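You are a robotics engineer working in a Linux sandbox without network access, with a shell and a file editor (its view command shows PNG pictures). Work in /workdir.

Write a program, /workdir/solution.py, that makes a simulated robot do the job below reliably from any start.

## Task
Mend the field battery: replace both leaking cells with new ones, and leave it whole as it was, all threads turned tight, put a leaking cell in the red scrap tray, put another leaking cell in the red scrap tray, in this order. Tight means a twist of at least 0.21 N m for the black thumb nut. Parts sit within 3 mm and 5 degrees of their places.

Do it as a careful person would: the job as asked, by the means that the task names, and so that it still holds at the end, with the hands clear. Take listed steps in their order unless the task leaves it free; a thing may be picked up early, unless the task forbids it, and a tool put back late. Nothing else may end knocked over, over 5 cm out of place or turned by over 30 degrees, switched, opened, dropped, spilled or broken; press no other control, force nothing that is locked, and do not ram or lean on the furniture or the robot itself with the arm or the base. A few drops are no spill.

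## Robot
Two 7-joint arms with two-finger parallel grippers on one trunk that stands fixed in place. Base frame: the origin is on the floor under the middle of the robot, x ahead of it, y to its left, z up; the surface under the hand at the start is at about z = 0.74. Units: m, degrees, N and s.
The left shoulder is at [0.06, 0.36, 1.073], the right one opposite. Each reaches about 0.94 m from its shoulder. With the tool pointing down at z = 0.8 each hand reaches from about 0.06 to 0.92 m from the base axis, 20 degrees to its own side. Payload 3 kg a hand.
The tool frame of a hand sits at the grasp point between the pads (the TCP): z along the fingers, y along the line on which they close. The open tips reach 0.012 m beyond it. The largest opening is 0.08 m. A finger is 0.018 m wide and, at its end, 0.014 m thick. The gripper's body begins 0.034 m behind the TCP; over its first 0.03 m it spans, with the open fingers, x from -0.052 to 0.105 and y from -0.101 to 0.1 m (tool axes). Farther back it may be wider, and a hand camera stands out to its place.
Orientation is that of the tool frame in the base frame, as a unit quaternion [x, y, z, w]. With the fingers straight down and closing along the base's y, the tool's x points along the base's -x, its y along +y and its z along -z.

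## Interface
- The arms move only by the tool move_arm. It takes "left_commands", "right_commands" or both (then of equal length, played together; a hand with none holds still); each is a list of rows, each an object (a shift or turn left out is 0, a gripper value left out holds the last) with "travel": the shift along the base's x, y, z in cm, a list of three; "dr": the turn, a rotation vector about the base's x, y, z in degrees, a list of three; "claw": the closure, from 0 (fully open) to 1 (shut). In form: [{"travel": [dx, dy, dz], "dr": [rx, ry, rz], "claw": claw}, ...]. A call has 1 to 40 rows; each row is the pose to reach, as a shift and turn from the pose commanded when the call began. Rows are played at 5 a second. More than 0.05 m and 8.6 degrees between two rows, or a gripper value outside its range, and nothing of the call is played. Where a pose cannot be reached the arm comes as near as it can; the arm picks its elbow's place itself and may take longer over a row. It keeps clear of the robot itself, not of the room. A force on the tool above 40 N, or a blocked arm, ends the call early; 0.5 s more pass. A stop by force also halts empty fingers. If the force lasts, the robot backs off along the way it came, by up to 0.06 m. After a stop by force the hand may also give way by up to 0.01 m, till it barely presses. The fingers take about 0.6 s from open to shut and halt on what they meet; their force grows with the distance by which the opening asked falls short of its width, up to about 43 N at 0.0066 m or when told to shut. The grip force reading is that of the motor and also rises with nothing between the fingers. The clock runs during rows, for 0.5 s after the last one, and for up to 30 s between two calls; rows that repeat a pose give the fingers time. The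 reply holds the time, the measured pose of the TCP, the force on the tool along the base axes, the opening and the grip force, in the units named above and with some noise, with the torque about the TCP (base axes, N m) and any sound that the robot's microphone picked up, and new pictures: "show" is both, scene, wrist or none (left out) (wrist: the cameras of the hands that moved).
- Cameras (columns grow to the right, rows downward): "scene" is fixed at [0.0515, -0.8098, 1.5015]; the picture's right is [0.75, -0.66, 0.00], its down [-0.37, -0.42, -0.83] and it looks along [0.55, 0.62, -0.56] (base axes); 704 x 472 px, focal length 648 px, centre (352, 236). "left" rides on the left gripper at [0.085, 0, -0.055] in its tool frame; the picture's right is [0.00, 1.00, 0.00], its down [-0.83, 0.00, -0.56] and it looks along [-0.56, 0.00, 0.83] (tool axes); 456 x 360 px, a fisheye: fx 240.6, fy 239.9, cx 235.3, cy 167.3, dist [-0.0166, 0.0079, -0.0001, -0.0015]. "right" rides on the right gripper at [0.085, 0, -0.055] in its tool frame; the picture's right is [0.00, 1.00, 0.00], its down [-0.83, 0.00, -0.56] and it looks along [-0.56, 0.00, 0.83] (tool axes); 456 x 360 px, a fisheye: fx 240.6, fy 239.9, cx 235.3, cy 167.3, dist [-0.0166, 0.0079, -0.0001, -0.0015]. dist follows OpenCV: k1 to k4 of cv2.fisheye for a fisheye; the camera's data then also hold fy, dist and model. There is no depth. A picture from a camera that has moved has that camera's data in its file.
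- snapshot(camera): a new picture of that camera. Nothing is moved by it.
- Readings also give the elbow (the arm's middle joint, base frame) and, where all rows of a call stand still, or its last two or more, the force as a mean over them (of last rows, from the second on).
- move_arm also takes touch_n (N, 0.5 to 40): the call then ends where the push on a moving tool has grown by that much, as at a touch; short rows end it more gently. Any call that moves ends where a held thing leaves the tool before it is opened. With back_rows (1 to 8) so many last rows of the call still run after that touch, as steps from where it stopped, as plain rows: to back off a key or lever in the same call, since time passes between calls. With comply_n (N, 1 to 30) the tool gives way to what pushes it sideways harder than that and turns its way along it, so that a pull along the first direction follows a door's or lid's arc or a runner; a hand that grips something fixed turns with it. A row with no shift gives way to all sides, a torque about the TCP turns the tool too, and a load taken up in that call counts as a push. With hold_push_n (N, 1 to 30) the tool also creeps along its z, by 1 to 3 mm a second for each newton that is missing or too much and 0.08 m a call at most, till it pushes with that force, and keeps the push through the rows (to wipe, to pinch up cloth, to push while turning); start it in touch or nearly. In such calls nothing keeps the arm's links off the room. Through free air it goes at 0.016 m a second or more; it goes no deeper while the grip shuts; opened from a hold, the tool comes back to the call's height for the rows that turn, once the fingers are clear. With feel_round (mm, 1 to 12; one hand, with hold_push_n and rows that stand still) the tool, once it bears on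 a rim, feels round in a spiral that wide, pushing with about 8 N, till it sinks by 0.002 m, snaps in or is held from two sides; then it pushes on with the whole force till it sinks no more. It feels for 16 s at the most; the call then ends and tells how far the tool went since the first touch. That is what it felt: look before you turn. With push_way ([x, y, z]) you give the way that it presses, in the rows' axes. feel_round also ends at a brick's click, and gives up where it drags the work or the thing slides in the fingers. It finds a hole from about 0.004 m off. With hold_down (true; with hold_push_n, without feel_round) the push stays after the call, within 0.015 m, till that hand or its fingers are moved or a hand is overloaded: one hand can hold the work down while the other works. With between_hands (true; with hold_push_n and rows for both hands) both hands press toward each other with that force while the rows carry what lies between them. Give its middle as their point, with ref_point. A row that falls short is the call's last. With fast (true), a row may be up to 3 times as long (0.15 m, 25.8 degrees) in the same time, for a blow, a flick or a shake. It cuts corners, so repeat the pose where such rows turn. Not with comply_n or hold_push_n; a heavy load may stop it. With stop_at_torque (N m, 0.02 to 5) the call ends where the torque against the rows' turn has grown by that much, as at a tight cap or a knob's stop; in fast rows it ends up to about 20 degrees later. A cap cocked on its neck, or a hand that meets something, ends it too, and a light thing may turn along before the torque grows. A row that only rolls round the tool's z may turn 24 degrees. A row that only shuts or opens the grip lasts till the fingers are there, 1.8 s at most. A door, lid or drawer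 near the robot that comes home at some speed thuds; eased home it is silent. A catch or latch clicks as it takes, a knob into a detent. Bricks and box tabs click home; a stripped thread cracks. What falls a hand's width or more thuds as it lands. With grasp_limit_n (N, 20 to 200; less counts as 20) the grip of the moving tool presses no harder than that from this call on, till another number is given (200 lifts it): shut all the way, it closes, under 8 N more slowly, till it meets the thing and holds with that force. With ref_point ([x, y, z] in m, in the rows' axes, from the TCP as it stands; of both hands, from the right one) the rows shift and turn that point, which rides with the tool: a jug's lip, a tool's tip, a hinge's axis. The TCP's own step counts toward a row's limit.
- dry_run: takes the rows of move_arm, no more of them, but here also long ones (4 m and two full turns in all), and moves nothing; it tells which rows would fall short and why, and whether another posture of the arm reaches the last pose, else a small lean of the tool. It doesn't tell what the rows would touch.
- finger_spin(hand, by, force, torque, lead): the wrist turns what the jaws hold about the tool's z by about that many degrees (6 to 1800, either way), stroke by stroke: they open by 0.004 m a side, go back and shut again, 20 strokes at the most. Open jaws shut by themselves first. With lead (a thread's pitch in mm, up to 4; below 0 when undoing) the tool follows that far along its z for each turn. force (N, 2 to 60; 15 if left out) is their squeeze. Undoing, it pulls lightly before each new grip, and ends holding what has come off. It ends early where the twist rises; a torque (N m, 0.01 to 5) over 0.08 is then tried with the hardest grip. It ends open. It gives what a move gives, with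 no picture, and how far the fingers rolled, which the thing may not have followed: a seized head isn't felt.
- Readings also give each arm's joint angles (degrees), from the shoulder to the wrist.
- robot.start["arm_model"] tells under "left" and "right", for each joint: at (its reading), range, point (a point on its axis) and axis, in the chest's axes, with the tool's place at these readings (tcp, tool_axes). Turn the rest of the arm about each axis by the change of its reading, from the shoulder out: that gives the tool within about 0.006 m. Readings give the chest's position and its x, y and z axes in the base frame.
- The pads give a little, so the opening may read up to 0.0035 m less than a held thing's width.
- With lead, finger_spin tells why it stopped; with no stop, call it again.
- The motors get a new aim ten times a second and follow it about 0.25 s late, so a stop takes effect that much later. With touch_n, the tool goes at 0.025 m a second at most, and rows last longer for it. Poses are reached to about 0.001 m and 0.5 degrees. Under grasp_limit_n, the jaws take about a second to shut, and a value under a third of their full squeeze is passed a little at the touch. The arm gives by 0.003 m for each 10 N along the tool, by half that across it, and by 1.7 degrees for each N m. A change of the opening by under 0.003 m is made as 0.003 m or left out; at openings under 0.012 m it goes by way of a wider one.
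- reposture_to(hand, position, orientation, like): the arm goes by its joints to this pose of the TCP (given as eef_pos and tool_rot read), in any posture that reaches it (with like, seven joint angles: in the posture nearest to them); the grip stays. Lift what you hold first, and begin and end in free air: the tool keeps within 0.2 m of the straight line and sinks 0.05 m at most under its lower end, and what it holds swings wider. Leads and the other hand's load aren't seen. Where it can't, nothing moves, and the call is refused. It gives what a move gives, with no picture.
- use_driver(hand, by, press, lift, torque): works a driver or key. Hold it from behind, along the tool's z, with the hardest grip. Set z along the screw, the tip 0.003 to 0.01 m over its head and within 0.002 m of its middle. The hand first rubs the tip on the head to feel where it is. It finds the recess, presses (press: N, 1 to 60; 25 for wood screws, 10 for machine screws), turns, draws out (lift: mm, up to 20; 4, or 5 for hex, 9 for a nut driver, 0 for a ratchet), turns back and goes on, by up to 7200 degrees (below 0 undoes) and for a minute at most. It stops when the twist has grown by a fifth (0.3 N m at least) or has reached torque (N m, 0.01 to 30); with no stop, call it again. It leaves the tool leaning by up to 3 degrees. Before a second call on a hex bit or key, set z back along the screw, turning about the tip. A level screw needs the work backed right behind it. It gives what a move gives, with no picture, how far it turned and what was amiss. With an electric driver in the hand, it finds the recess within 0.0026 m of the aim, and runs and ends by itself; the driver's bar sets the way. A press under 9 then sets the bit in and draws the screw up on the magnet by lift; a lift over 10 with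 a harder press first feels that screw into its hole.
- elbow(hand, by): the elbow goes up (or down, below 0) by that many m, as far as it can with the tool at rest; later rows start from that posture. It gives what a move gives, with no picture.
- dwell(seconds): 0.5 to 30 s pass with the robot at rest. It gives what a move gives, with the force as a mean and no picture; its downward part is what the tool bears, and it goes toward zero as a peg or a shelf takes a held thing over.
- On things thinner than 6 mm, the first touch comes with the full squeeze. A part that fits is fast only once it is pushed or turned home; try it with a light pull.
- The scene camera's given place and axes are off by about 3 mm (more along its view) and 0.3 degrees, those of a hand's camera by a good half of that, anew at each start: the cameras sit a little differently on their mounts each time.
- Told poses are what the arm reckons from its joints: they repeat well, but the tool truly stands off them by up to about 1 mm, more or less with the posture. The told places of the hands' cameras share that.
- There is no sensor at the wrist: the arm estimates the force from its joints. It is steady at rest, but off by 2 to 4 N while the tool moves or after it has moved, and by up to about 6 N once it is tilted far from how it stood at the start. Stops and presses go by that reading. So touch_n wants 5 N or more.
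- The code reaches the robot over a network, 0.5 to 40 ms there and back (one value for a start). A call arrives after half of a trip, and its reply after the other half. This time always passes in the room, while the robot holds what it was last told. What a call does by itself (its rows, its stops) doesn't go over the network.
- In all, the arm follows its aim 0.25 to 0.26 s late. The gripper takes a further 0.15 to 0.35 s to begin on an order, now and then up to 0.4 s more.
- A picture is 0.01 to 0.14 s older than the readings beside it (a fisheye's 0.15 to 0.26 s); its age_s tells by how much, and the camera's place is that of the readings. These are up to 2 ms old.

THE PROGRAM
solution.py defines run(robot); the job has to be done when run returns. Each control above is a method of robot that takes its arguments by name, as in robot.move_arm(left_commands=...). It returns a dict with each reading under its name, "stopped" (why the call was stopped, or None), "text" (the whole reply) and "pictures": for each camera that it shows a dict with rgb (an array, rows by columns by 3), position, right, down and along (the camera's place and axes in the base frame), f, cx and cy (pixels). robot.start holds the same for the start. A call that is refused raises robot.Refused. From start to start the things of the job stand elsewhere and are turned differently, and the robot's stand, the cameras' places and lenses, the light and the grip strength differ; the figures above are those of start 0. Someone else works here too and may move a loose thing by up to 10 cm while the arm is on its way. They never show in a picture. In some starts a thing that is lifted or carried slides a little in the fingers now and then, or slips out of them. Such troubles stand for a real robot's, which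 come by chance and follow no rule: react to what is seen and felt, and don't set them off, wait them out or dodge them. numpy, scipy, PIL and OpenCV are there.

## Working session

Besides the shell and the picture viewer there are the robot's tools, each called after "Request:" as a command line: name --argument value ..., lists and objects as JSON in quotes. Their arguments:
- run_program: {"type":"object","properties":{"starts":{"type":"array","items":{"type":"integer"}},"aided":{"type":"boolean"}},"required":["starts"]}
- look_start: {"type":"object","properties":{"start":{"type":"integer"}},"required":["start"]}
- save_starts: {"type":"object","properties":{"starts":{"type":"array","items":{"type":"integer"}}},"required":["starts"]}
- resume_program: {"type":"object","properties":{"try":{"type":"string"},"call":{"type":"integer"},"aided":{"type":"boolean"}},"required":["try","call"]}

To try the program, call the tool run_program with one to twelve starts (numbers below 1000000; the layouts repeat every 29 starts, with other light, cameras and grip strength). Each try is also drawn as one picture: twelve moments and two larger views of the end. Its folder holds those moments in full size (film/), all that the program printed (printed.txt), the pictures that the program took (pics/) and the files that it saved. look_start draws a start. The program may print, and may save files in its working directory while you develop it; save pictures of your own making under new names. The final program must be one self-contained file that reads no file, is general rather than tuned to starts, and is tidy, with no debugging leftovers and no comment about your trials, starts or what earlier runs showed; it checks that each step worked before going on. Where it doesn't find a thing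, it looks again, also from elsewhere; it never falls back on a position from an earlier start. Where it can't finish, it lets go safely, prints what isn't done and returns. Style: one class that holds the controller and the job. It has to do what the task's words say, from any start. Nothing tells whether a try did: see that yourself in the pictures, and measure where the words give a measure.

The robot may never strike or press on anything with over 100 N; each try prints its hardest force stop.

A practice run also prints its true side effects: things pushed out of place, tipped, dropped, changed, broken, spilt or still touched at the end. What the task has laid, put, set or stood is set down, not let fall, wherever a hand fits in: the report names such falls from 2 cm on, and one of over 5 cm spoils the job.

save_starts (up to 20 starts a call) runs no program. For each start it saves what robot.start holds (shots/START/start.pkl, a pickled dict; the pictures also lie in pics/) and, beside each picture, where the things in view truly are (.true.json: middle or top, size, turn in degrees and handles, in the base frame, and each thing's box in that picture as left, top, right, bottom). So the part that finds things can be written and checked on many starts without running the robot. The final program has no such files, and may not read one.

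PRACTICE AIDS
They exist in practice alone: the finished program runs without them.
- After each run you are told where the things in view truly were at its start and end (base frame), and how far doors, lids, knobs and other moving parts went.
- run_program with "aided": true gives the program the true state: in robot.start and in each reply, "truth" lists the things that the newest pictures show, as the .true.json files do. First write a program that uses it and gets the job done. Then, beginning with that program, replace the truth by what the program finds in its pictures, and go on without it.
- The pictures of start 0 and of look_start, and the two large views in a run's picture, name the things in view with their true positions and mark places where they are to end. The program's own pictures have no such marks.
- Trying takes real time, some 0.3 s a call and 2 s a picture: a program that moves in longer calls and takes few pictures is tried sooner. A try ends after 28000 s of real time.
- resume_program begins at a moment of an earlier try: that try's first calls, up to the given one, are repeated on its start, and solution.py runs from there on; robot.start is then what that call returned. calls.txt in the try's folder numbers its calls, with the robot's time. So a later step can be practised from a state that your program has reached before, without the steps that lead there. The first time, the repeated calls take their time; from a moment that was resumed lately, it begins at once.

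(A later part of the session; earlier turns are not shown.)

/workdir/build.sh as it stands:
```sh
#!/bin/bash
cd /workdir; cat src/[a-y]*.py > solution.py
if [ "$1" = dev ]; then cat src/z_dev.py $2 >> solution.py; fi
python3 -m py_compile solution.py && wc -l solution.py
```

```bash
cd /workdir && ./build.sh && cp solution.py cand.py; for s in 106 113 107 110 115 118; do echo == $s; grep -E "DROP|RELEASE|!!| repo |force|stopped" runs/068_start$s/log.txt | cut -c1-210; done
```

```text
1640 solution.py
== 106
83   fing r t175.6 1r []  {'by': -720, 'force': 25, 'lead': -1.25} -> [0.5849, -0.2102, 0.8523] [-119.6, 0.4, 0.2] F[0.8, -0.3, 0.1] T-0.19 w0.0293 j7 -197.4 ['fingers rolled: -170.0', 'strokes: 2', 'stopped: i
92   move r t193.5 15r [0.0, 0.0, -2.2]  {'touch_n': 6} -> [0.4799, -0.1605, 0.7537] [-0.1, 0.2, 0.1] F[0.6, 0.1, -0.1] T0.02 w0.0289 j7 41.5 ["stopped in row 8 (right hand): the force on the tool changed by as
148   fing l t308.8 1r []  {'by': -720, 'force': 25, 'lead': -1.25} -> [0.5856, 0.1112, 0.8529] [110.6, 0.1, 0.3] F[0.3, -0.7, -1.1] T-0.17 w0.029 j7 116.0 ['fingers rolled: -360.0', 'strokes: 3', 'stopped: it 
157   move l t323.3 15r [0.0, 0.0, -2.2]  {'touch_n': 6} -> [0.48, 0.0481, 0.7543] [-0.1, -0.0, -0.1] F[-0.3, 0.4, 0.7] T0.18 w0.0288 j7 20.2 ["stopped in row 8 (left hand): the force on the tool changed by as 
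179   move r t353.9 15r [0.0, 0.0, -2.2]  {'touch_n': 6} -> [0.4001, -0.0486, 0.754] [90.2, -0.0, 0.2] F[1.7, -1.5, -4.6] T-0.13 w0.0299 j7 -30.9 ["stopped in row 8 (right hand): the force on the tool changed b
200   move r t379.8 15r [0.0, 0.0, -2.2]  {'touch_n': 6} -> [0.3522, 0.2077, 0.7552] [90.0, -2.0, -0.2] F[0.1, -0.5, -1.7] T-0.03 w0.0415 j7 -12.6 ["stopped in row 7 (right hand): the force on the tool changed 
220 DROP leaking cell
239   repo l t433.9 1r []  {'position': [0.5022, 0.2163, 1.0161], 'orientation': [0.0, 1.0, 0.0, 0.0], 'like': [11.6, -10.2, 6.3, 138.8, 1.4, 51.4, 17.0]} -> [0.5021, 0.2164, 1.0158] [0.0, 0.3, 0.1] F[-0.4, -1.
271   move l t481.1 15r [0.0, 0.0, -2.2]  {'touch_n': 6} -> [0.4484, 0.384, 0.786] [45.2, 54.9, -0.2] F[-1.1, -0.2, -0.7] T0.34 w0.0323 j7 7.2 ["stopped in row 11 (left hand): the force on the tool changed by a
272 RELEASE leaking cell pitch 55 err [-0.5, 0.8, -1.5] tilt 5
291 DROP leaking cell
338   move l t572.4 15r [0.0, 0.0, -2.2]  {'touch_n': 6} -> [0.4961, 0.502, 0.7753] [-90.2, -40.0, -0.3] F[0.2, -0.3, -1.2] T0.26 w0.0323 j7 -157.9 ["stopped in row 8 (left hand): the force on the tool changed 
339 RELEASE leaking cell pitch -40 err [0.0, 0.4, -3.5] tilt 20
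359 DROP new cell
440   move r t673.8 15r [0.0, 0.0, -2.2]  {'touch_n': 6} -> [0.4165, -0.4486, 0.7582] [-179.9, -0.2, -0.2] F[0.5, -0.9, -0.9] T-0.16 w0.0319 j7 -144.7 ["stopped in row 7 (right hand): the force on the tool chan
441 RELEASE new cell pitch -0 err [-0.0, 0.7, 0.5] tilt 90
444 !! park: the new cell is not where it was
448   repo r t685.3 1r []  {'position': [0.5531, -0.3155, 1.0278], 'orientation': [0.0, 1.0, 0.0, 0.0], 'like': [1.9, -6.1, 3.2, 132.4, 0.4, 53.7, 4.8]} -> [0.5532, -0.3159, 1.0279] [0.1, 0.1, -0.2] F[-0.9, -0.
492   move r t748.2 15r [0.0, 0.0, -2.2]  {'touch_n': 6} -> [0.406, -0.4425, 0.7578] [45.0, -0.0, 0.1] F[0.5, 0.8, 0.0] T0.16 w0.0321 j7 -87.1 ["stopped in row 7 (right hand): the force on the tool changed by a
493 RELEASE new cell pitch -0 err [0.6, 1.7, 0.5] tilt 90
584 !! park: the new cell does not come to rest where it should
590   move r t797.7 15r [0.0, 0.0, -2.2]  {'touch_n': 6} -> [0.4474, -0.4969, 0.7841] [45.3, -39.9, -0.0] F[0.1, -0.3, -1.7] T0.02 w0.0324 j7 -156.0 ["stopped in row 7 (right hand): the force on the tool change
591 RELEASE new cell pitch -40 err [0.4, 1.0, 2.0] tilt 175
640   move r t865.5 18r [0.0, 0.0, -3.4]  {'touch_n': 6} -> [0.5849, -0.0711, 0.8003] [90.0, 0.1, 0.2] F[-0.6, -0.1, -2.2] T-0.02 w0.0329 j7 -90.2 ["stopped in row 18 (right hand): the force on the tool changed
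641 RELEASE new cell pitch 0 err [0.3, 1.2, -0.7] tilt 180
665   move l t899.9 15r [0.0, 0.0, -2.2]  {'touch_n': 6} -> [0.5414, 0.2122, 0.7962] [-74.9, 0.1, 0.2] F[0.3, 0.2, 0.9] T0.11 w0.0329 j7 -41.3 ["stopped in row 9 (left hand): the force on the tool changed by as
666 RELEASE leaking cell pitch 0 err [-0.2, 0.1, -0.5] tilt 0
690 DROP leaking cell
692 !! scrap: the leaking cell slipped out of the fingers
720   repo r t972.8 1r []  {'position': [0.5531, -0.3155, 1.0278], 'orientation': [0.0, 1.0, 0.0, 0.0], 'like': [1.9, -6.1, 3.2, 132.4, 0.4, 53.7, 4.8]} -> [0.5529, -0.3155, 1.0278] [-0.1, 0.2, -0.1] F[0.4, 0.7
724 !! take: the leaking cell is not where it was
766 !! take: the leaking cell is out of reach
== 113
83   fing r t175.0 1r []  {'by': -720, 'force': 25, 'lead': -1.25} -> [0.6834, -0.1601, 0.8523] [-119.9, -0.4, 0.2] F[1.5, -0.2, -1.0] T-0.11 w0.0294 j7 -197.0 ['fingers rolled: -170.0', 'strokes: 2', 'stopped:
92   move r t192.6 15r [0.0, 0.0, -2.2]  {'touch_n': 6} -> [0.5916, -0.1766, 0.7531] [0.2, -0.3, -0.1] F[0.0, 0.3, -0.8] T0.06 w0.0291 j7 26.2 ["stopped in row 8 (right hand): the force on the tool changed by a
148   fing l t294.0 1r []  {'by': -720, 'force': 25, 'lead': -1.25} -> [0.685, 0.1606, 0.8521] [110.2, -0.3, 0.2] F[-0.9, 1.0, -0.9] T-0.08 w0.0291 j7 116.2 ['fingers rolled: -180.0', 'strokes: 2', 'stopped: it
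157   move l t308.8 15r [0.0, 0.0, -2.2]  {'touch_n': 6} -> [0.561, 0.1119, 0.754] [-0.5, -0.3, -0.3] F[-0.7, 1.4, -0.3] T-0.22 w0.0288 j7 21.3 ["stopped in row 9 (left hand): the force on the tool changed by a
178   move l t336.2 15r [0.0, 0.0, -2.2]  {'touch_n': 6} -> [0.481, -0.0006, 0.7549] [-90.8, 0.2, -0.2] F[-0.3, 0.4, -1.6] T-0.07 w0.03 j7 -40.7 ["stopped in row 8 (left hand): the force on the tool changed by 
199   move l t363.2 15r [0.0, 0.0, -2.2]  {'touch_n': 6} -> [0.4653, 0.3666, 0.7531] [-91.0, 0.5, 0.3] F[-0.6, -1.1, 1.7] T-0.21 w0.0417 j7 -87.8 ["stopped in row 9 (left hand): the force on the tool changed by
218 DROP leaking cell
265   move l t460.2 15r [0.0, 0.0, -2.2]  {'touch_n': 6} -> [0.5935, 0.4476, 0.7857] [179.9, 54.7, -0.2] F[-0.7, -0.9, -0.3] T0.22 w0.0325 j7 -114.6 ["stopped in row 12 (left hand): the force on the tool change
266 RELEASE leaking cell pitch 55 err [0.4, 0.9, -2.5] tilt 11
271   repo l t469.5 1r []  {'position': [0.5688, 0.2783, 0.9984], 'orientation': [0.0, 1.0, 0.0, 0.0], 'like': [6.5, -0.4, 2.7, 130.4, 0.0, 49.9, 9.2]} -> [0.5687, 0.2786, 0.9987] [0.0, -0.3, 0.0] F[-1.7, 0.6, 
287 DROP leaking cell
333   move l t558.6 15r [0.0, 0.0, -2.2]  {'touch_n': 6} -> [0.5154, 0.548, 0.7584] [44.7, 49.6, 0.1] F[-2.1, 3.8, -0.9] T0.14 w0.0325 j7 0.7 ["stopped in row 10 (left hand): the force on the tool changed by as
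334 RELEASE leaking cell pitch 50 err [-0.9, -0.8, -2.5] tilt 16
355 DROP new cell
402   move r t658.6 15r [0.0, 0.0, -2.2]  {'touch_n': 6} -> [0.5581, -0.3197, 0.7586] [-179.8, 0.1, 0.2] F[-0.7, 0.8, 0.2] T0.11 w0.0319 j7 -169.3 ["stopped in row 8 (right hand): the force on the tool changed 
403 RELEASE new cell pitch 0 err [-1.2, -1.2, 0.5] tilt 90
426   move r t693.8 15r [0.0, 0.0, -2.2]  {'touch_n': 6} -> [0.544, -0.3217, 0.786] [89.7, -44.8, 0.0] F[1.8, 0.8, 0.8] T0.18 w0.0322 j7 -84.2 ["stopped in row 6 (right hand): the force on the tool changed by a
427 RELEASE new cell pitch -45 err [-0.2, -1.3, 2.0] tilt 180
432   repo r t702.8 1r []  {'position': [0.5161, -0.2376, 0.9969], 'orientation': [0.0, 1.0, 0.0, 0.0], 'like': [9.3, -7.2, 5.7, 138.8, 1.0, 48.4, 14.3]} -> [0.5158, -0.2378, 0.997] [0.1, 0.0, -0.1] F[-0.8, 1.3
451   move r t730.3 18r [0.0, 0.0, -3.4]  {'touch_n': 6} -> [0.6837, -0.0217, 0.8007] [90.2, 0.1, 0.2] F[0.5, 2.8, -0.4] T0.07 w0.033 j7 -55.3 ["stopped in row 18 (right hand): the force on the tool changed by 
452 RELEASE new cell pitch 0 err [-0.4, -0.0, -0.7] tilt 179
477 DROP leaking cell
479 !! scrap: the leaking cell slipped out of the fingers
525   move l t836.9 15r [0.0, 0.0, -2.2]  {'touch_n': 6} -> [0.6295, 0.3029, 0.7969] [-59.9, -0.3, 0.0] F[-0.8, 1.7, 0.7] T-0.23 w0.0328 j7 -73.4 ["stopped in row 9 (left hand): the force on the tool changed by
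526 RELEASE leaking cell pitch -0 err [-0.8, 0.5, 0.5] tilt 0
== 107
83   fing r t176.9 1r []  {'by': -720, 'force': 25, 'lead': -1.25} -> [0.5835, -0.1088, 0.8536] [-109.5, -0.3, -0.0] F[-0.5, 1.2, -1.9] T0.06 w0.029 j7 -196.8 ['fingers rolled: -180.0', 'strokes: 2', 'stopped: 
92   move r t195.1 15r [0.0, 0.0, -2.2]  {'touch_n': 6} -> [0.4791, -0.0004, 0.7542] [-0.0, -0.5, 0.1] F[-1.9, -0.3, 0.0] T0.23 w0.029 j7 51.0 ["stopped in row 8 (right hand): the force on the tool changed by a
148   fing l t296.1 1r []  {'by': -720, 'force': 25, 'lead': -1.25} -> [0.585, 0.2118, 0.8528] [120.2, 0.2, 0.1] F[0.9, -1.7, -0.9] T0.02 w0.029 j7 118.6 ['fingers rolled: -190.0', 'strokes: 2', 'stopped: it ha
157   move l t310.9 15r [0.0, 0.0, -2.2]  {'touch_n': 6} -> [0.4802, 0.1594, 0.7536] [-0.1, 0.2, -0.0] F[0.0, -0.5, 0.7] T-0.01 w0.0287 j7 7.9 ["stopped in row 8 (left hand): the force on the tool changed by as
178   move l t337.9 15r [0.0, 0.0, -2.2]  {'touch_n': 6} -> [0.4005, 0.0631, 0.7541] [-90.4, 0.0, 0.0] F[0.9, -0.7, -0.9] T-0.06 w0.0297 j7 -53.0 ["stopped in row 8 (left hand): the force on the tool changed by
199   move l t363.5 15r [0.0, 0.0, -2.2]  {'touch_n': 6} -> [0.7366, 0.2071, 0.7525] [-90.4, 0.0, 0.0] F[1.2, -0.5, -0.2] T0.0 w0.0416 j7 -83.1 ["stopped in row 10 (left hand): the force on the tool changed by 
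218 DROP leaking cell
265   move l t454.1 15r [0.0, 0.0, -2.2]  {'touch_n': 6} -> [0.4798, 0.5282, 0.7833] [45.0, 54.5, -0.3] F[2.8, -0.8, -1.7] T-0.3 w0.0322 j7 -13.1 ["stopped in row 10 (left hand): the force on the tool changed b
266 RELEASE leaking cell pitch 54 err [0.7, 0.9, -1.5] tilt 5
285 DROP leaking cell
332   move l t544.9 15r [0.0, 0.0, -2.2]  {'touch_n': 6} -> [0.6419, 0.3364, 0.7589] [0.3, -0.0, 0.1] F[0.5, 1.0, 0.2] T0.03 w0.0318 j7 37.6 ["stopped in row 8 (left hand): the force on the tool changed by as m
333 RELEASE leaking cell pitch -0 err [2.2, 1.3, -0.5] tilt 90
338   repo l t553.4 1r []  {'position': [0.4587, 0.2689, 1.0817], 'orientation': [-0.002, 1.0, 0.0, 0.0], 'like': [5.1, -24.9, 7.1, 142.4, 3.4, 62.4, 10.2]} -> [0.4587, 0.269, 1.0817] [0.3, -0.1, 0.2] F[1.0, 0.
356   move l t582.4 15r [0.0, 0.0, -2.2]  {'touch_n': 6} -> [0.6401, 0.3376, 0.7852] [-90.0, -46.9, -0.4] F[2.5, -1.2, -1.6] T-0.24 w0.0322 j7 -130.4 ["stopped in row 8 (left hand): the force on the tool change
357 RELEASE leaking cell pitch -47 err [-0.2, 1.5, -0.5] tilt 3
377 DROP new cell
424   move r t679.6 15r [0.0, 0.0, -2.2]  {'touch_n': 6} -> [0.3786, -0.2977, 0.7589] [135.1, -0.9, -0.0] F[-1.9, -1.7, 0.0] T0.3 w0.0318 j7 -168.3 ["stopped in row 8 (right hand): the force on the tool changed
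425 RELEASE new cell pitch -1 err [-0.1, -0.8, -0.5] tilt 90
448   move r t712.7 15r [0.0, 0.0, -2.2]  {'touch_n': 6} -> [0.4007, -0.2427, 0.7848] [90.0, -44.9, -0.2] F[-1.5, 1.6, 2.9] T-0.12 w0.0325 j7 -124.3 ["stopped in row 7 (right hand): the force on the tool change
449 RELEASE new cell pitch -45 err [-0.5, 1.2, 2.0] tilt 180
454   repo r t720.0 1r []  {'position': [0.5435, -0.1716, 0.9893], 'orientation': [-0.002, 1.0, -0.001, 0.0], 'like': [16.7, 1.0, 4.6, 130.3, -0.2, 48.7, 21.3]} -> [0.5435, -0.1711, 0.9895] [0.1, 0.0, -0.1] F[0
473   move r t746.8 18r [0.0, 0.0, -3.4]  {'touch_n': 6} -> [0.5836, 0.0282, 0.8004] [89.7, 0.2, 0.1] F[0.4, 0.1, 1.0] T0.15 w0.0329 j7 -47.9 ["stopped in row 18 (right hand): the force on the tool changed by a
474 RELEASE new cell pitch 0 err [-0.7, 0.4, -0.7] tilt 180
488   move l t763.9 1r [] 1.0 {'grasp_limit_n': 200} -> [0.4795, 0.5286, 0.7929] [-59.7, 0.2, 0.0] F[0.8, 0.8, 1.1] T-0.06 w0.0318 j7 -55.7 ['stopped in row 1 (left hand): the force on the tool passed its limit
500 DROP leaking cell
502 !! scrap: the leaking cell slipped out of the fingers
506   repo l t788.4 1r []  {'position': [0.4587, 0.2689, 1.0817], 'orientation': [-0.002, 1.0, 0.0, 0.0], 'like': [5.1, -24.9, 7.1, 142.4, 3.4, 62.4, 10.2]} -> [0.4586, 0.2694, 1.0817] [0.3, 0.0, 0.0] F[-0.1, -
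581   move l t892.8 15r [0.0, 0.0, -2.2]  {'touch_n': 6} -> [0.458, 0.3796, 0.797] [-74.7, -0.0, 0.2] F[2.2, -0.9, 0.3] T-0.1 w0.0325 j7 -91.6 ['stopped in row 8 (left hand): the force on the tool passed its li
582 RELEASE leaking cell pitch -0 err [0.1, 0.0, -0.5] tilt 0
== 110
83   fing r t176.4 1r []  {'by': -720, 'force': 25, 'lead': -1.25} -> [0.6335, -0.1094, 0.8525] [-119.7, 0.2, 0.3] F[-0.9, 0.9, 0.0] T0.01 w0.0293 j7 -191.3 ['fingers rolled: -170.0', 'strokes: 2', 'stopped: it
92   move r t194.6 15r [0.0, 0.0, -2.2]  {'touch_n': 6} -> [0.5447, -0.1438, 0.7539] [0.1, 0.0, -0.1] F[-0.1, 0.3, 0.0] T0.09 w0.029 j7 31.7 ["stopped in row 10 (right hand): the force on the tool changed by as
148   fing l t296.3 1r []  {'by': -720, 'force': 25, 'lead': -1.25} -> [0.6348, 0.2105, 0.8521] [120.2, 0.2, 0.1] F[-0.3, -0.8, -3.3] T-0.02 w0.029 j7 116.8 ['fingers rolled: -190.0', 'strokes: 2', 'stopped: it
157   move l t311.4 15r [0.0, 0.0, -2.2]  {'touch_n': 6} -> [0.5276, 0.1923, 0.7538] [-0.1, 0.2, -0.2] F[-0.3, -0.2, -0.4] T0.26 w0.0288 j7 3.7 ["stopped in row 9 (left hand): the force on the tool changed by a
178   move l t338.6 15r [0.0, 0.0, -2.2]  {'touch_n': 6} -> [0.4492, 0.0479, 0.7552] [-91.0, 0.0, 0.0] F[-1.6, -0.6, -1.7] T0.06 w0.03 j7 -52.7 ["stopped in row 9 (left hand): the force on the tool changed by a
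199   move l t365.0 15r [0.0, 0.0, -2.2]  {'touch_n': 6} -> [0.4168, 0.3206, 0.7527] [-90.6, 0.0, 0.0] F[-1.7, -1.7, 1.0] T0.14 w0.0418 j7 -95.1 ["stopped in row 8 (left hand): the force on the tool changed by 
218 DROP leaking cell
265   move l t462.5 15r [0.0, 0.0, -2.2]  {'touch_n': 6} -> [0.4945, 0.4804, 0.7856] [179.4, 54.5, -0.4] F[-0.9, -1.1, 1.2] T0.13 w0.0323 j7 -130.1 ["stopped in row 11 (left hand): the force on the tool changed
266 RELEASE leaking cell pitch 55 err [-0.4, 0.4, -1.5] tilt 6
271   repo l t470.9 1r []  {'position': [0.5148, 0.3567, 1.0843], 'orientation': [-0.001, 1.0, 0.0, 0.0], 'like': [0.6, -16.5, -0.2, 134.6, -0.1, 61.9, 0.5]} -> [0.5149, 0.3572, 1.0842] [0.2, 0.0, 0.0] F[-0.2, 
287 DROP leaking cell
334   move l t563.8 15r [0.0, 0.0, -2.2]  {'touch_n': 6} -> [0.544, 0.5983, 0.7761] [-89.6, -39.8, -0.2] F[0.0, -0.8, 0.7] T0.27 w0.0323 j7 -147.5 ["stopped in row 7 (left hand): the force on the tool changed b
335 RELEASE leaking cell pitch -40 err [-0.0, 0.4, -2.5] tilt 15
355 DROP new cell
402   move r t657.3 15r [0.0, 0.0, -2.2]  {'touch_n': 6} -> [0.3675, -0.113, 0.7584] [44.8, -0.1, -0.0] F[0.0, 0.0, -1.0] T0.14 w0.0607 j7 7.2 ["stopped in row 7 (right hand): the force on the tool changed by a
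403 RELEASE new cell pitch -0 err [0.6, 1.0, 0.5] tilt 90
426   move l t700.1 15r [0.0, 0.0, -2.2]  {'touch_n': 6} -> [0.4318, 0.5932, 0.7838] [-45.2, -42.1, 0.3] F[-1.8, -0.8, 0.4] T0.05 w0.0325 j7 -156.9 ["stopped in row 7 (left hand): the force on the tool changed 
427 RELEASE new cell pitch -42 err [0.0, 0.2, 2.0] tilt 177
450   move l t733.0 18r [0.0, 0.0, -3.4]  {'touch_n': 6} -> [0.6341, 0.0262, 0.8004] [-90.8, 0.2, 0.1] F[-0.7, -0.2, 1.0] T-0.02 w0.0328 j7 -55.4 ["stopped in row 18 (left hand): the force on the tool changed b
451 RELEASE new cell pitch 0 err [0.1, -0.6, -0.7] tilt 180
475 DROP leaking cell
477 !! scrap: the leaking cell slipped out of the fingers
527   move l t837.6 15r [0.0, 0.0, -2.2]  {'touch_n': 6} -> [0.6335, 0.3992, 0.7969] [-60.1, -0.0, 0.2] F[-1.8, -1.4, 2.8] T-0.04 w0.033 j7 -74.1 ["stopped in row 9 (left hand): the force on the tool changed by
528 RELEASE leaking cell pitch -0 err [0.6, -0.2, -0.5] tilt 0
== 115
83   fing r t179.1 1r []  {'by': -720, 'force': 25, 'lead': -1.25} -> [0.5837, -0.1599, 0.8526] [-109.4, -0.3, 0.2] F[-0.2, -0.8, -1.8] T0.16 w0.0295 j7 -200.9 ['fingers rolled: -180.0', 'strokes: 2', 'stopped:
92   move r t196.9 15r [0.0, 0.0, -2.2]  {'touch_n': 6} -> [0.496, -0.1924, 0.754] [-0.1, -0.2, 0.1] F[0.3, 0.2, 0.4] T0.16 w0.0288 j7 37.4 ["stopped in row 6 (right hand): the force on the tool changed by as m
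148   fing l t297.3 1r []  {'by': -720, 'force': 25, 'lead': -1.25} -> [0.5849, 0.1612, 0.8519] [120.2, -0.0, 0.2] F[1.9, -0.8, -3.6] T0.08 w0.0291 j7 116.3 ['fingers rolled: -190.0', 'strokes: 2', 'stopped: it
157   move l t312.4 15r [0.0, 0.0, -2.2]  {'touch_n': 6} -> [0.4798, 0.0957, 0.7555] [-0.2, -0.1, 0.0] F[-0.7, -1.0, -1.1] T0.19 w0.0285 j7 6.6 ["stopped in row 8 (left hand): the force on the tool changed by a
178   move l t340.2 15r [0.0, 0.0, -2.2]  {'touch_n': 6} -> [0.4001, -0.0008, 0.7548] [-90.8, 0.1, -0.1] F[1.1, 0.3, -4.9] T0.1 w0.0298 j7 -56.0 ["stopped in row 9 (left hand): the force on the tool changed by 
200   move r t372.2 15r [0.0, 0.0, -2.2]  {'touch_n': 6} -> [0.4, -0.2721, 0.7528] [89.8, -0.0, -0.2] F[0.4, -1.0, -0.4] T0.19 w0.0418 j7 -59.6 ["stopped in row 9 (right hand): the force on the tool changed by 
220 DROP leaking cell
239   repo l t425.7 1r []  {'position': [0.5901, 0.3362, 1.0929], 'orientation': [0.0, 1.0, 0.0, 0.0], 'like': [3.0, -3.8, -0.4, 119.8, 0.0, 64.1, 2.6]} -> [0.5899, 0.3364, 1.093] [-0.1, 0.1, -0.1] F[-0.5, 0.1,
271   move l t474.9 15r [0.0, 0.0, -2.2]  {'touch_n': 6} -> [0.3832, 0.3994, 0.785] [-134.6, 55.0, 0.5] F[0.6, 1.3, -3.0] T0.25 w0.0325 j7 -174.1 ["stopped in row 12 (left hand): the force on the tool changed b
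272 RELEASE leaking cell pitch 55 err [-0.2, -0.2, -1.5] tilt 5
277   repo l t484.8 1r []  {'position': [0.5901, 0.3362, 1.0929], 'orientation': [0.0, 1.0, 0.0, 0.0], 'like': [3.0, -3.8, -0.4, 119.8, 0.0, 64.1, 2.6]} -> [0.59, 0.3367, 1.0929] [0.1, 0.1, 0.2] F[0.5, -1.6, -1
292 DROP leaking cell
341   move l t571.8 15r [0.0, 0.0, -2.2]  {'touch_n': 6} -> [0.4637, 0.4801, 0.7865] [-89.9, -46.9, 0.1] F[1.1, -1.0, -1.0] T0.08 w0.0325 j7 -166.3 ["stopped in row 8 (left hand): the force on the tool changed 
342 RELEASE leaking cell pitch -47 err [0.0, -1.1, -1.5] tilt 8
362 DROP new cell
409   move r t666.7 15r [0.0, 0.0, -2.2]  {'touch_n': 6} -> [0.4974, -0.4006, 0.7591] [135.1, 0.5, -0.1] F[0.3, -1.1, -1.0] T0.2 w0.0319 j7 -132.4 ["stopped in row 8 (right hand): the force on the tool changed 
410 RELEASE new cell pitch 0 err [-0.2, 0.7, 0.5] tilt 90
433   move r t700.1 15r [0.0, 0.0, -2.2]  {'touch_n': 6} -> [0.4968, -0.4019, 0.7851] [90.0, -42.9, 0.4] F[1.6, -2.4, 0.2] T0.17 w0.0325 j7 -156.0 ["stopped in row 7 (right hand): the force on the tool changed 
434 RELEASE new cell pitch -43 err [-0.3, 0.3, 2.0] tilt 178
457   move r t732.7 18r [0.0, 0.0, -3.4]  {'touch_n': 6} -> [0.5847, -0.0231, 0.8007] [90.4, 0.2, -0.1] F[-0.7, -0.9, 0.3] T0.25 w0.0329 j7 -49.3 ["stopped in row 18 (right hand): the force on the tool changed 
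458 RELEASE new cell pitch 0 err [-0.6, 0.9, -0.7] tilt 180
483 DROP leaking cell
485 !! scrap: the leaking cell slipped out of the fingers
531   move l t842.5 15r [0.0, 0.0, -2.2]  {'touch_n': 6} -> [0.5269, 0.3237, 0.796] [-60.1, 0.2, 0.0] F[0.9, 0.6, -0.6] T0.15 w0.0325 j7 -60.9 ["stopped in row 8 (left hand): the force on the tool changed by as
532 RELEASE leaking cell pitch 0 err [-0.1, -0.2, -0.5] tilt 0
== 118
83   fing r t175.7 1r []  {'by': -720, 'force': 25, 'lead': -1.25} -> [0.6349, -0.1605, 0.8525] [-119.6, -0.4, 0.3] F[-0.4, -0.2, 0.0] T0.03 w0.0294 j7 -195.1 ['fingers rolled: -170.0', 'strokes: 2', 'stopped: 
92   move r t193.6 15r [0.0, 0.0, -2.2]  {'touch_n': 6} -> [0.5282, -0.128, 0.754] [-0.1, -0.5, -0.5] F[-0.5, -1.4, 1.4] T0.07 w0.029 j7 36.9 ["stopped in row 8 (right hand): the force on the tool changed by as
148   fing l t294.9 1r []  {'by': -720, 'force': 25, 'lead': -1.25} -> [0.6361, 0.1601, 0.8533] [110.4, -0.1, 0.1] F[0.5, -0.5, -0.1] T0.0 w0.029 j7 116.2 ['fingers rolled: -180.0', 'strokes: 2', 'stopped: it h
157   move l t308.8 15r [0.0, 0.0, -2.2]  {'touch_n': 6} -> [0.5284, 0.1599, 0.7569] [-0.1, 0.2, -0.3] F[0.2, -0.2, 0.7] T0.05 w0.0286 j7 12.3 ["stopped in row 6 (left hand): the force on the tool changed by as
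178   move l t335.9 15r [0.0, 0.0, -2.2]  {'touch_n': 6} -> [0.4478, -0.0001, 0.754] [-90.2, 0.2, -0.0] F[0.2, -0.3, -2.7] T0.06 w0.0299 j7 -42.9 ["stopped in row 8 (left hand): the force on the tool changed by
199   move l t362.2 15r [0.0, 0.0, -2.2]  {'touch_n': 6} -> [0.4481, 0.2732, 0.7532] [-90.6, 0.5, 0.2] F[0.2, 0.0, 0.2] T0.2 w0.0418 j7 -78.6 ["stopped in row 9 (left hand): the force on the tool changed by as 
218 DROP leaking cell
269   move l t452.1 15r [0.0, 0.0, -2.2]  {'touch_n': 6} -> [0.5118, 0.415, 0.7853] [-135.0, 54.8, -0.1] F[1.6, -1.8, -0.4] T0.25 w0.0324 j7 -116.9 ["stopped in row 12 (left hand): the force on the tool changed
270 RELEASE leaking cell pitch 55 err [-0.4, 0.1, -1.5] tilt 6
289 DROP leaking cell
295   repo l t486.4 1r []  {'position': [0.474, 0.2549, 1.0639], 'orientation': [0.0, 1.0, 0.0, 0.001], 'like': [5.7, -20.6, 8.2, 141.3, 3.3, 59.0, 11.6]} -> [0.4732, 0.2552, 1.0643] [-0.1, -0.3, 0.0] F[-0.6, -
338   move l t552.9 15r [0.0, 0.0, -2.2]  {'touch_n': 6} -> [0.5438, 0.5334, 0.7761] [-89.9, -40.1, -0.1] F[0.1, -1.5, 0.5] T-0.09 w0.0323 j7 -138.8 ["stopped in row 8 (left hand): the force on the tool changed
339 RELEASE leaking cell pitch -40 err [-0.1, -0.1, -3.5] tilt 20
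359 DROP new cell
389   repo l t624.1 1r []  {'position': [0.474, 0.2549, 1.0639], 'orientation': [0.0, 1.0, 0.0, 0.001], 'like': [5.7, -20.6, 8.2, 141.3, 3.3, 59.0, 11.6]} -> [0.4736, 0.2548, 1.0642] [0.0, -0.3, 0.0] F[-0.6, -0
434   move r t692.2 15r [0.0, 0.0, -2.2]  {'touch_n': 6} -> [0.4631, -0.2874, 0.7586] [134.7, 0.1, -0.1] F[-0.2, 0.1, 1.1] T0.13 w0.0608 j7 -115.4 ["stopped in row 7 (right hand): the force on the tool changed 
435 RELEASE new cell pitch 0 err [-0.9, 1.7, -0.5] tilt 90
455   move r t718.4 27r [2.67, 2.36, 0.06]   -> [0.4596, -0.2896, 0.9067] [170.1, 18.1, -0.1] F[0.1, 0.2, -0.8] T-0.08 w0.0 j7 -101.5 ['heard: thud', 'stopped in row 8 (right hand): the held thing left the tool
455 !! park: the new cell slipped out of the fingers
458   repo r t726.7 1r []  {'position': [0.542, -0.2071, 1.0168], 'orientation': [-0.001, 1.0, 0.0, 0.0], 'like': [12.7, -3.5, 4.8, 131.2, 0.4, 52.3, 17.2]} -> [0.5421, -0.2072, 1.0165] [-0.1, 0.1, -0.1] F[-1.0
520   move r t816.3 15r [0.0, 0.0, -2.2]  {'touch_n': 6} -> [0.4383, -0.2814, 0.7581] [45.0, 0.1, 0.0] F[-0.4, 1.4, 1.2] T-0.01 w0.032 j7 -19.9 ["stopped in row 8 (right hand): the force on the tool changed by 
521 RELEASE new cell pitch 0 err [1.8, 0.1, 0.5] tilt 90
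546 !! park: the new cell does not come to rest where it should
547   move r t858.8 4r [0.0, 0.0, 10.06]   -> [0.4767, -0.2724, 0.9058] [45.1, -45.8, 0.8] F[1.9, -1.0, -2.3] T0.08 w0.0 j7 -69.9 ['stopped in row 4 (right hand): the held thing left the tool; the commanded pos
547 !! recover: the new cell slipped out of the fingers
550   repo r t865.2 1r []  {'position': [0.542, -0.2071, 1.0168], 'orientation': [-0.001, 1.0, 0.0, 0.0], 'like': [12.7, -3.5, 4.8, 131.2, 0.4, 52.3, 17.2]} -> [0.5421, -0.2074, 1.0171] [-0.0, 0.1, -0.1] F[-0.5
594   move r t927.0 18r [0.0, 0.0, -3.4]  {'touch_n': 6} -> [0.6365, -0.0214, 0.7987] [90.3, 0.1, 0.1] F[-0.2, -1.3, 0.1] T0.04 w0.0329 j7 -60.4 ["stopped in row 18 (right hand): the force on the tool changed b
595 RELEASE new cell pitch 0 err [1.1, 0.0, -0.7] tilt 179
619   move l t960.2 15r [0.0, 0.0, -2.2]  {'touch_n': 6} -> [0.6467, 0.2727, 0.7969] [-74.9, 0.2, -0.1] F[-0.5, -0.9, 0.3] T0.15 w0.0328 j7 -61.1 ["stopped in row 10 (left hand): the force on the tool changed b
620 RELEASE leaking cell pitch 0 err [0.9, -0.9, -0.5] tilt 0
644 DROP leaking cell
646 !! scrap: the leaking cell slipped out of the fingers
```

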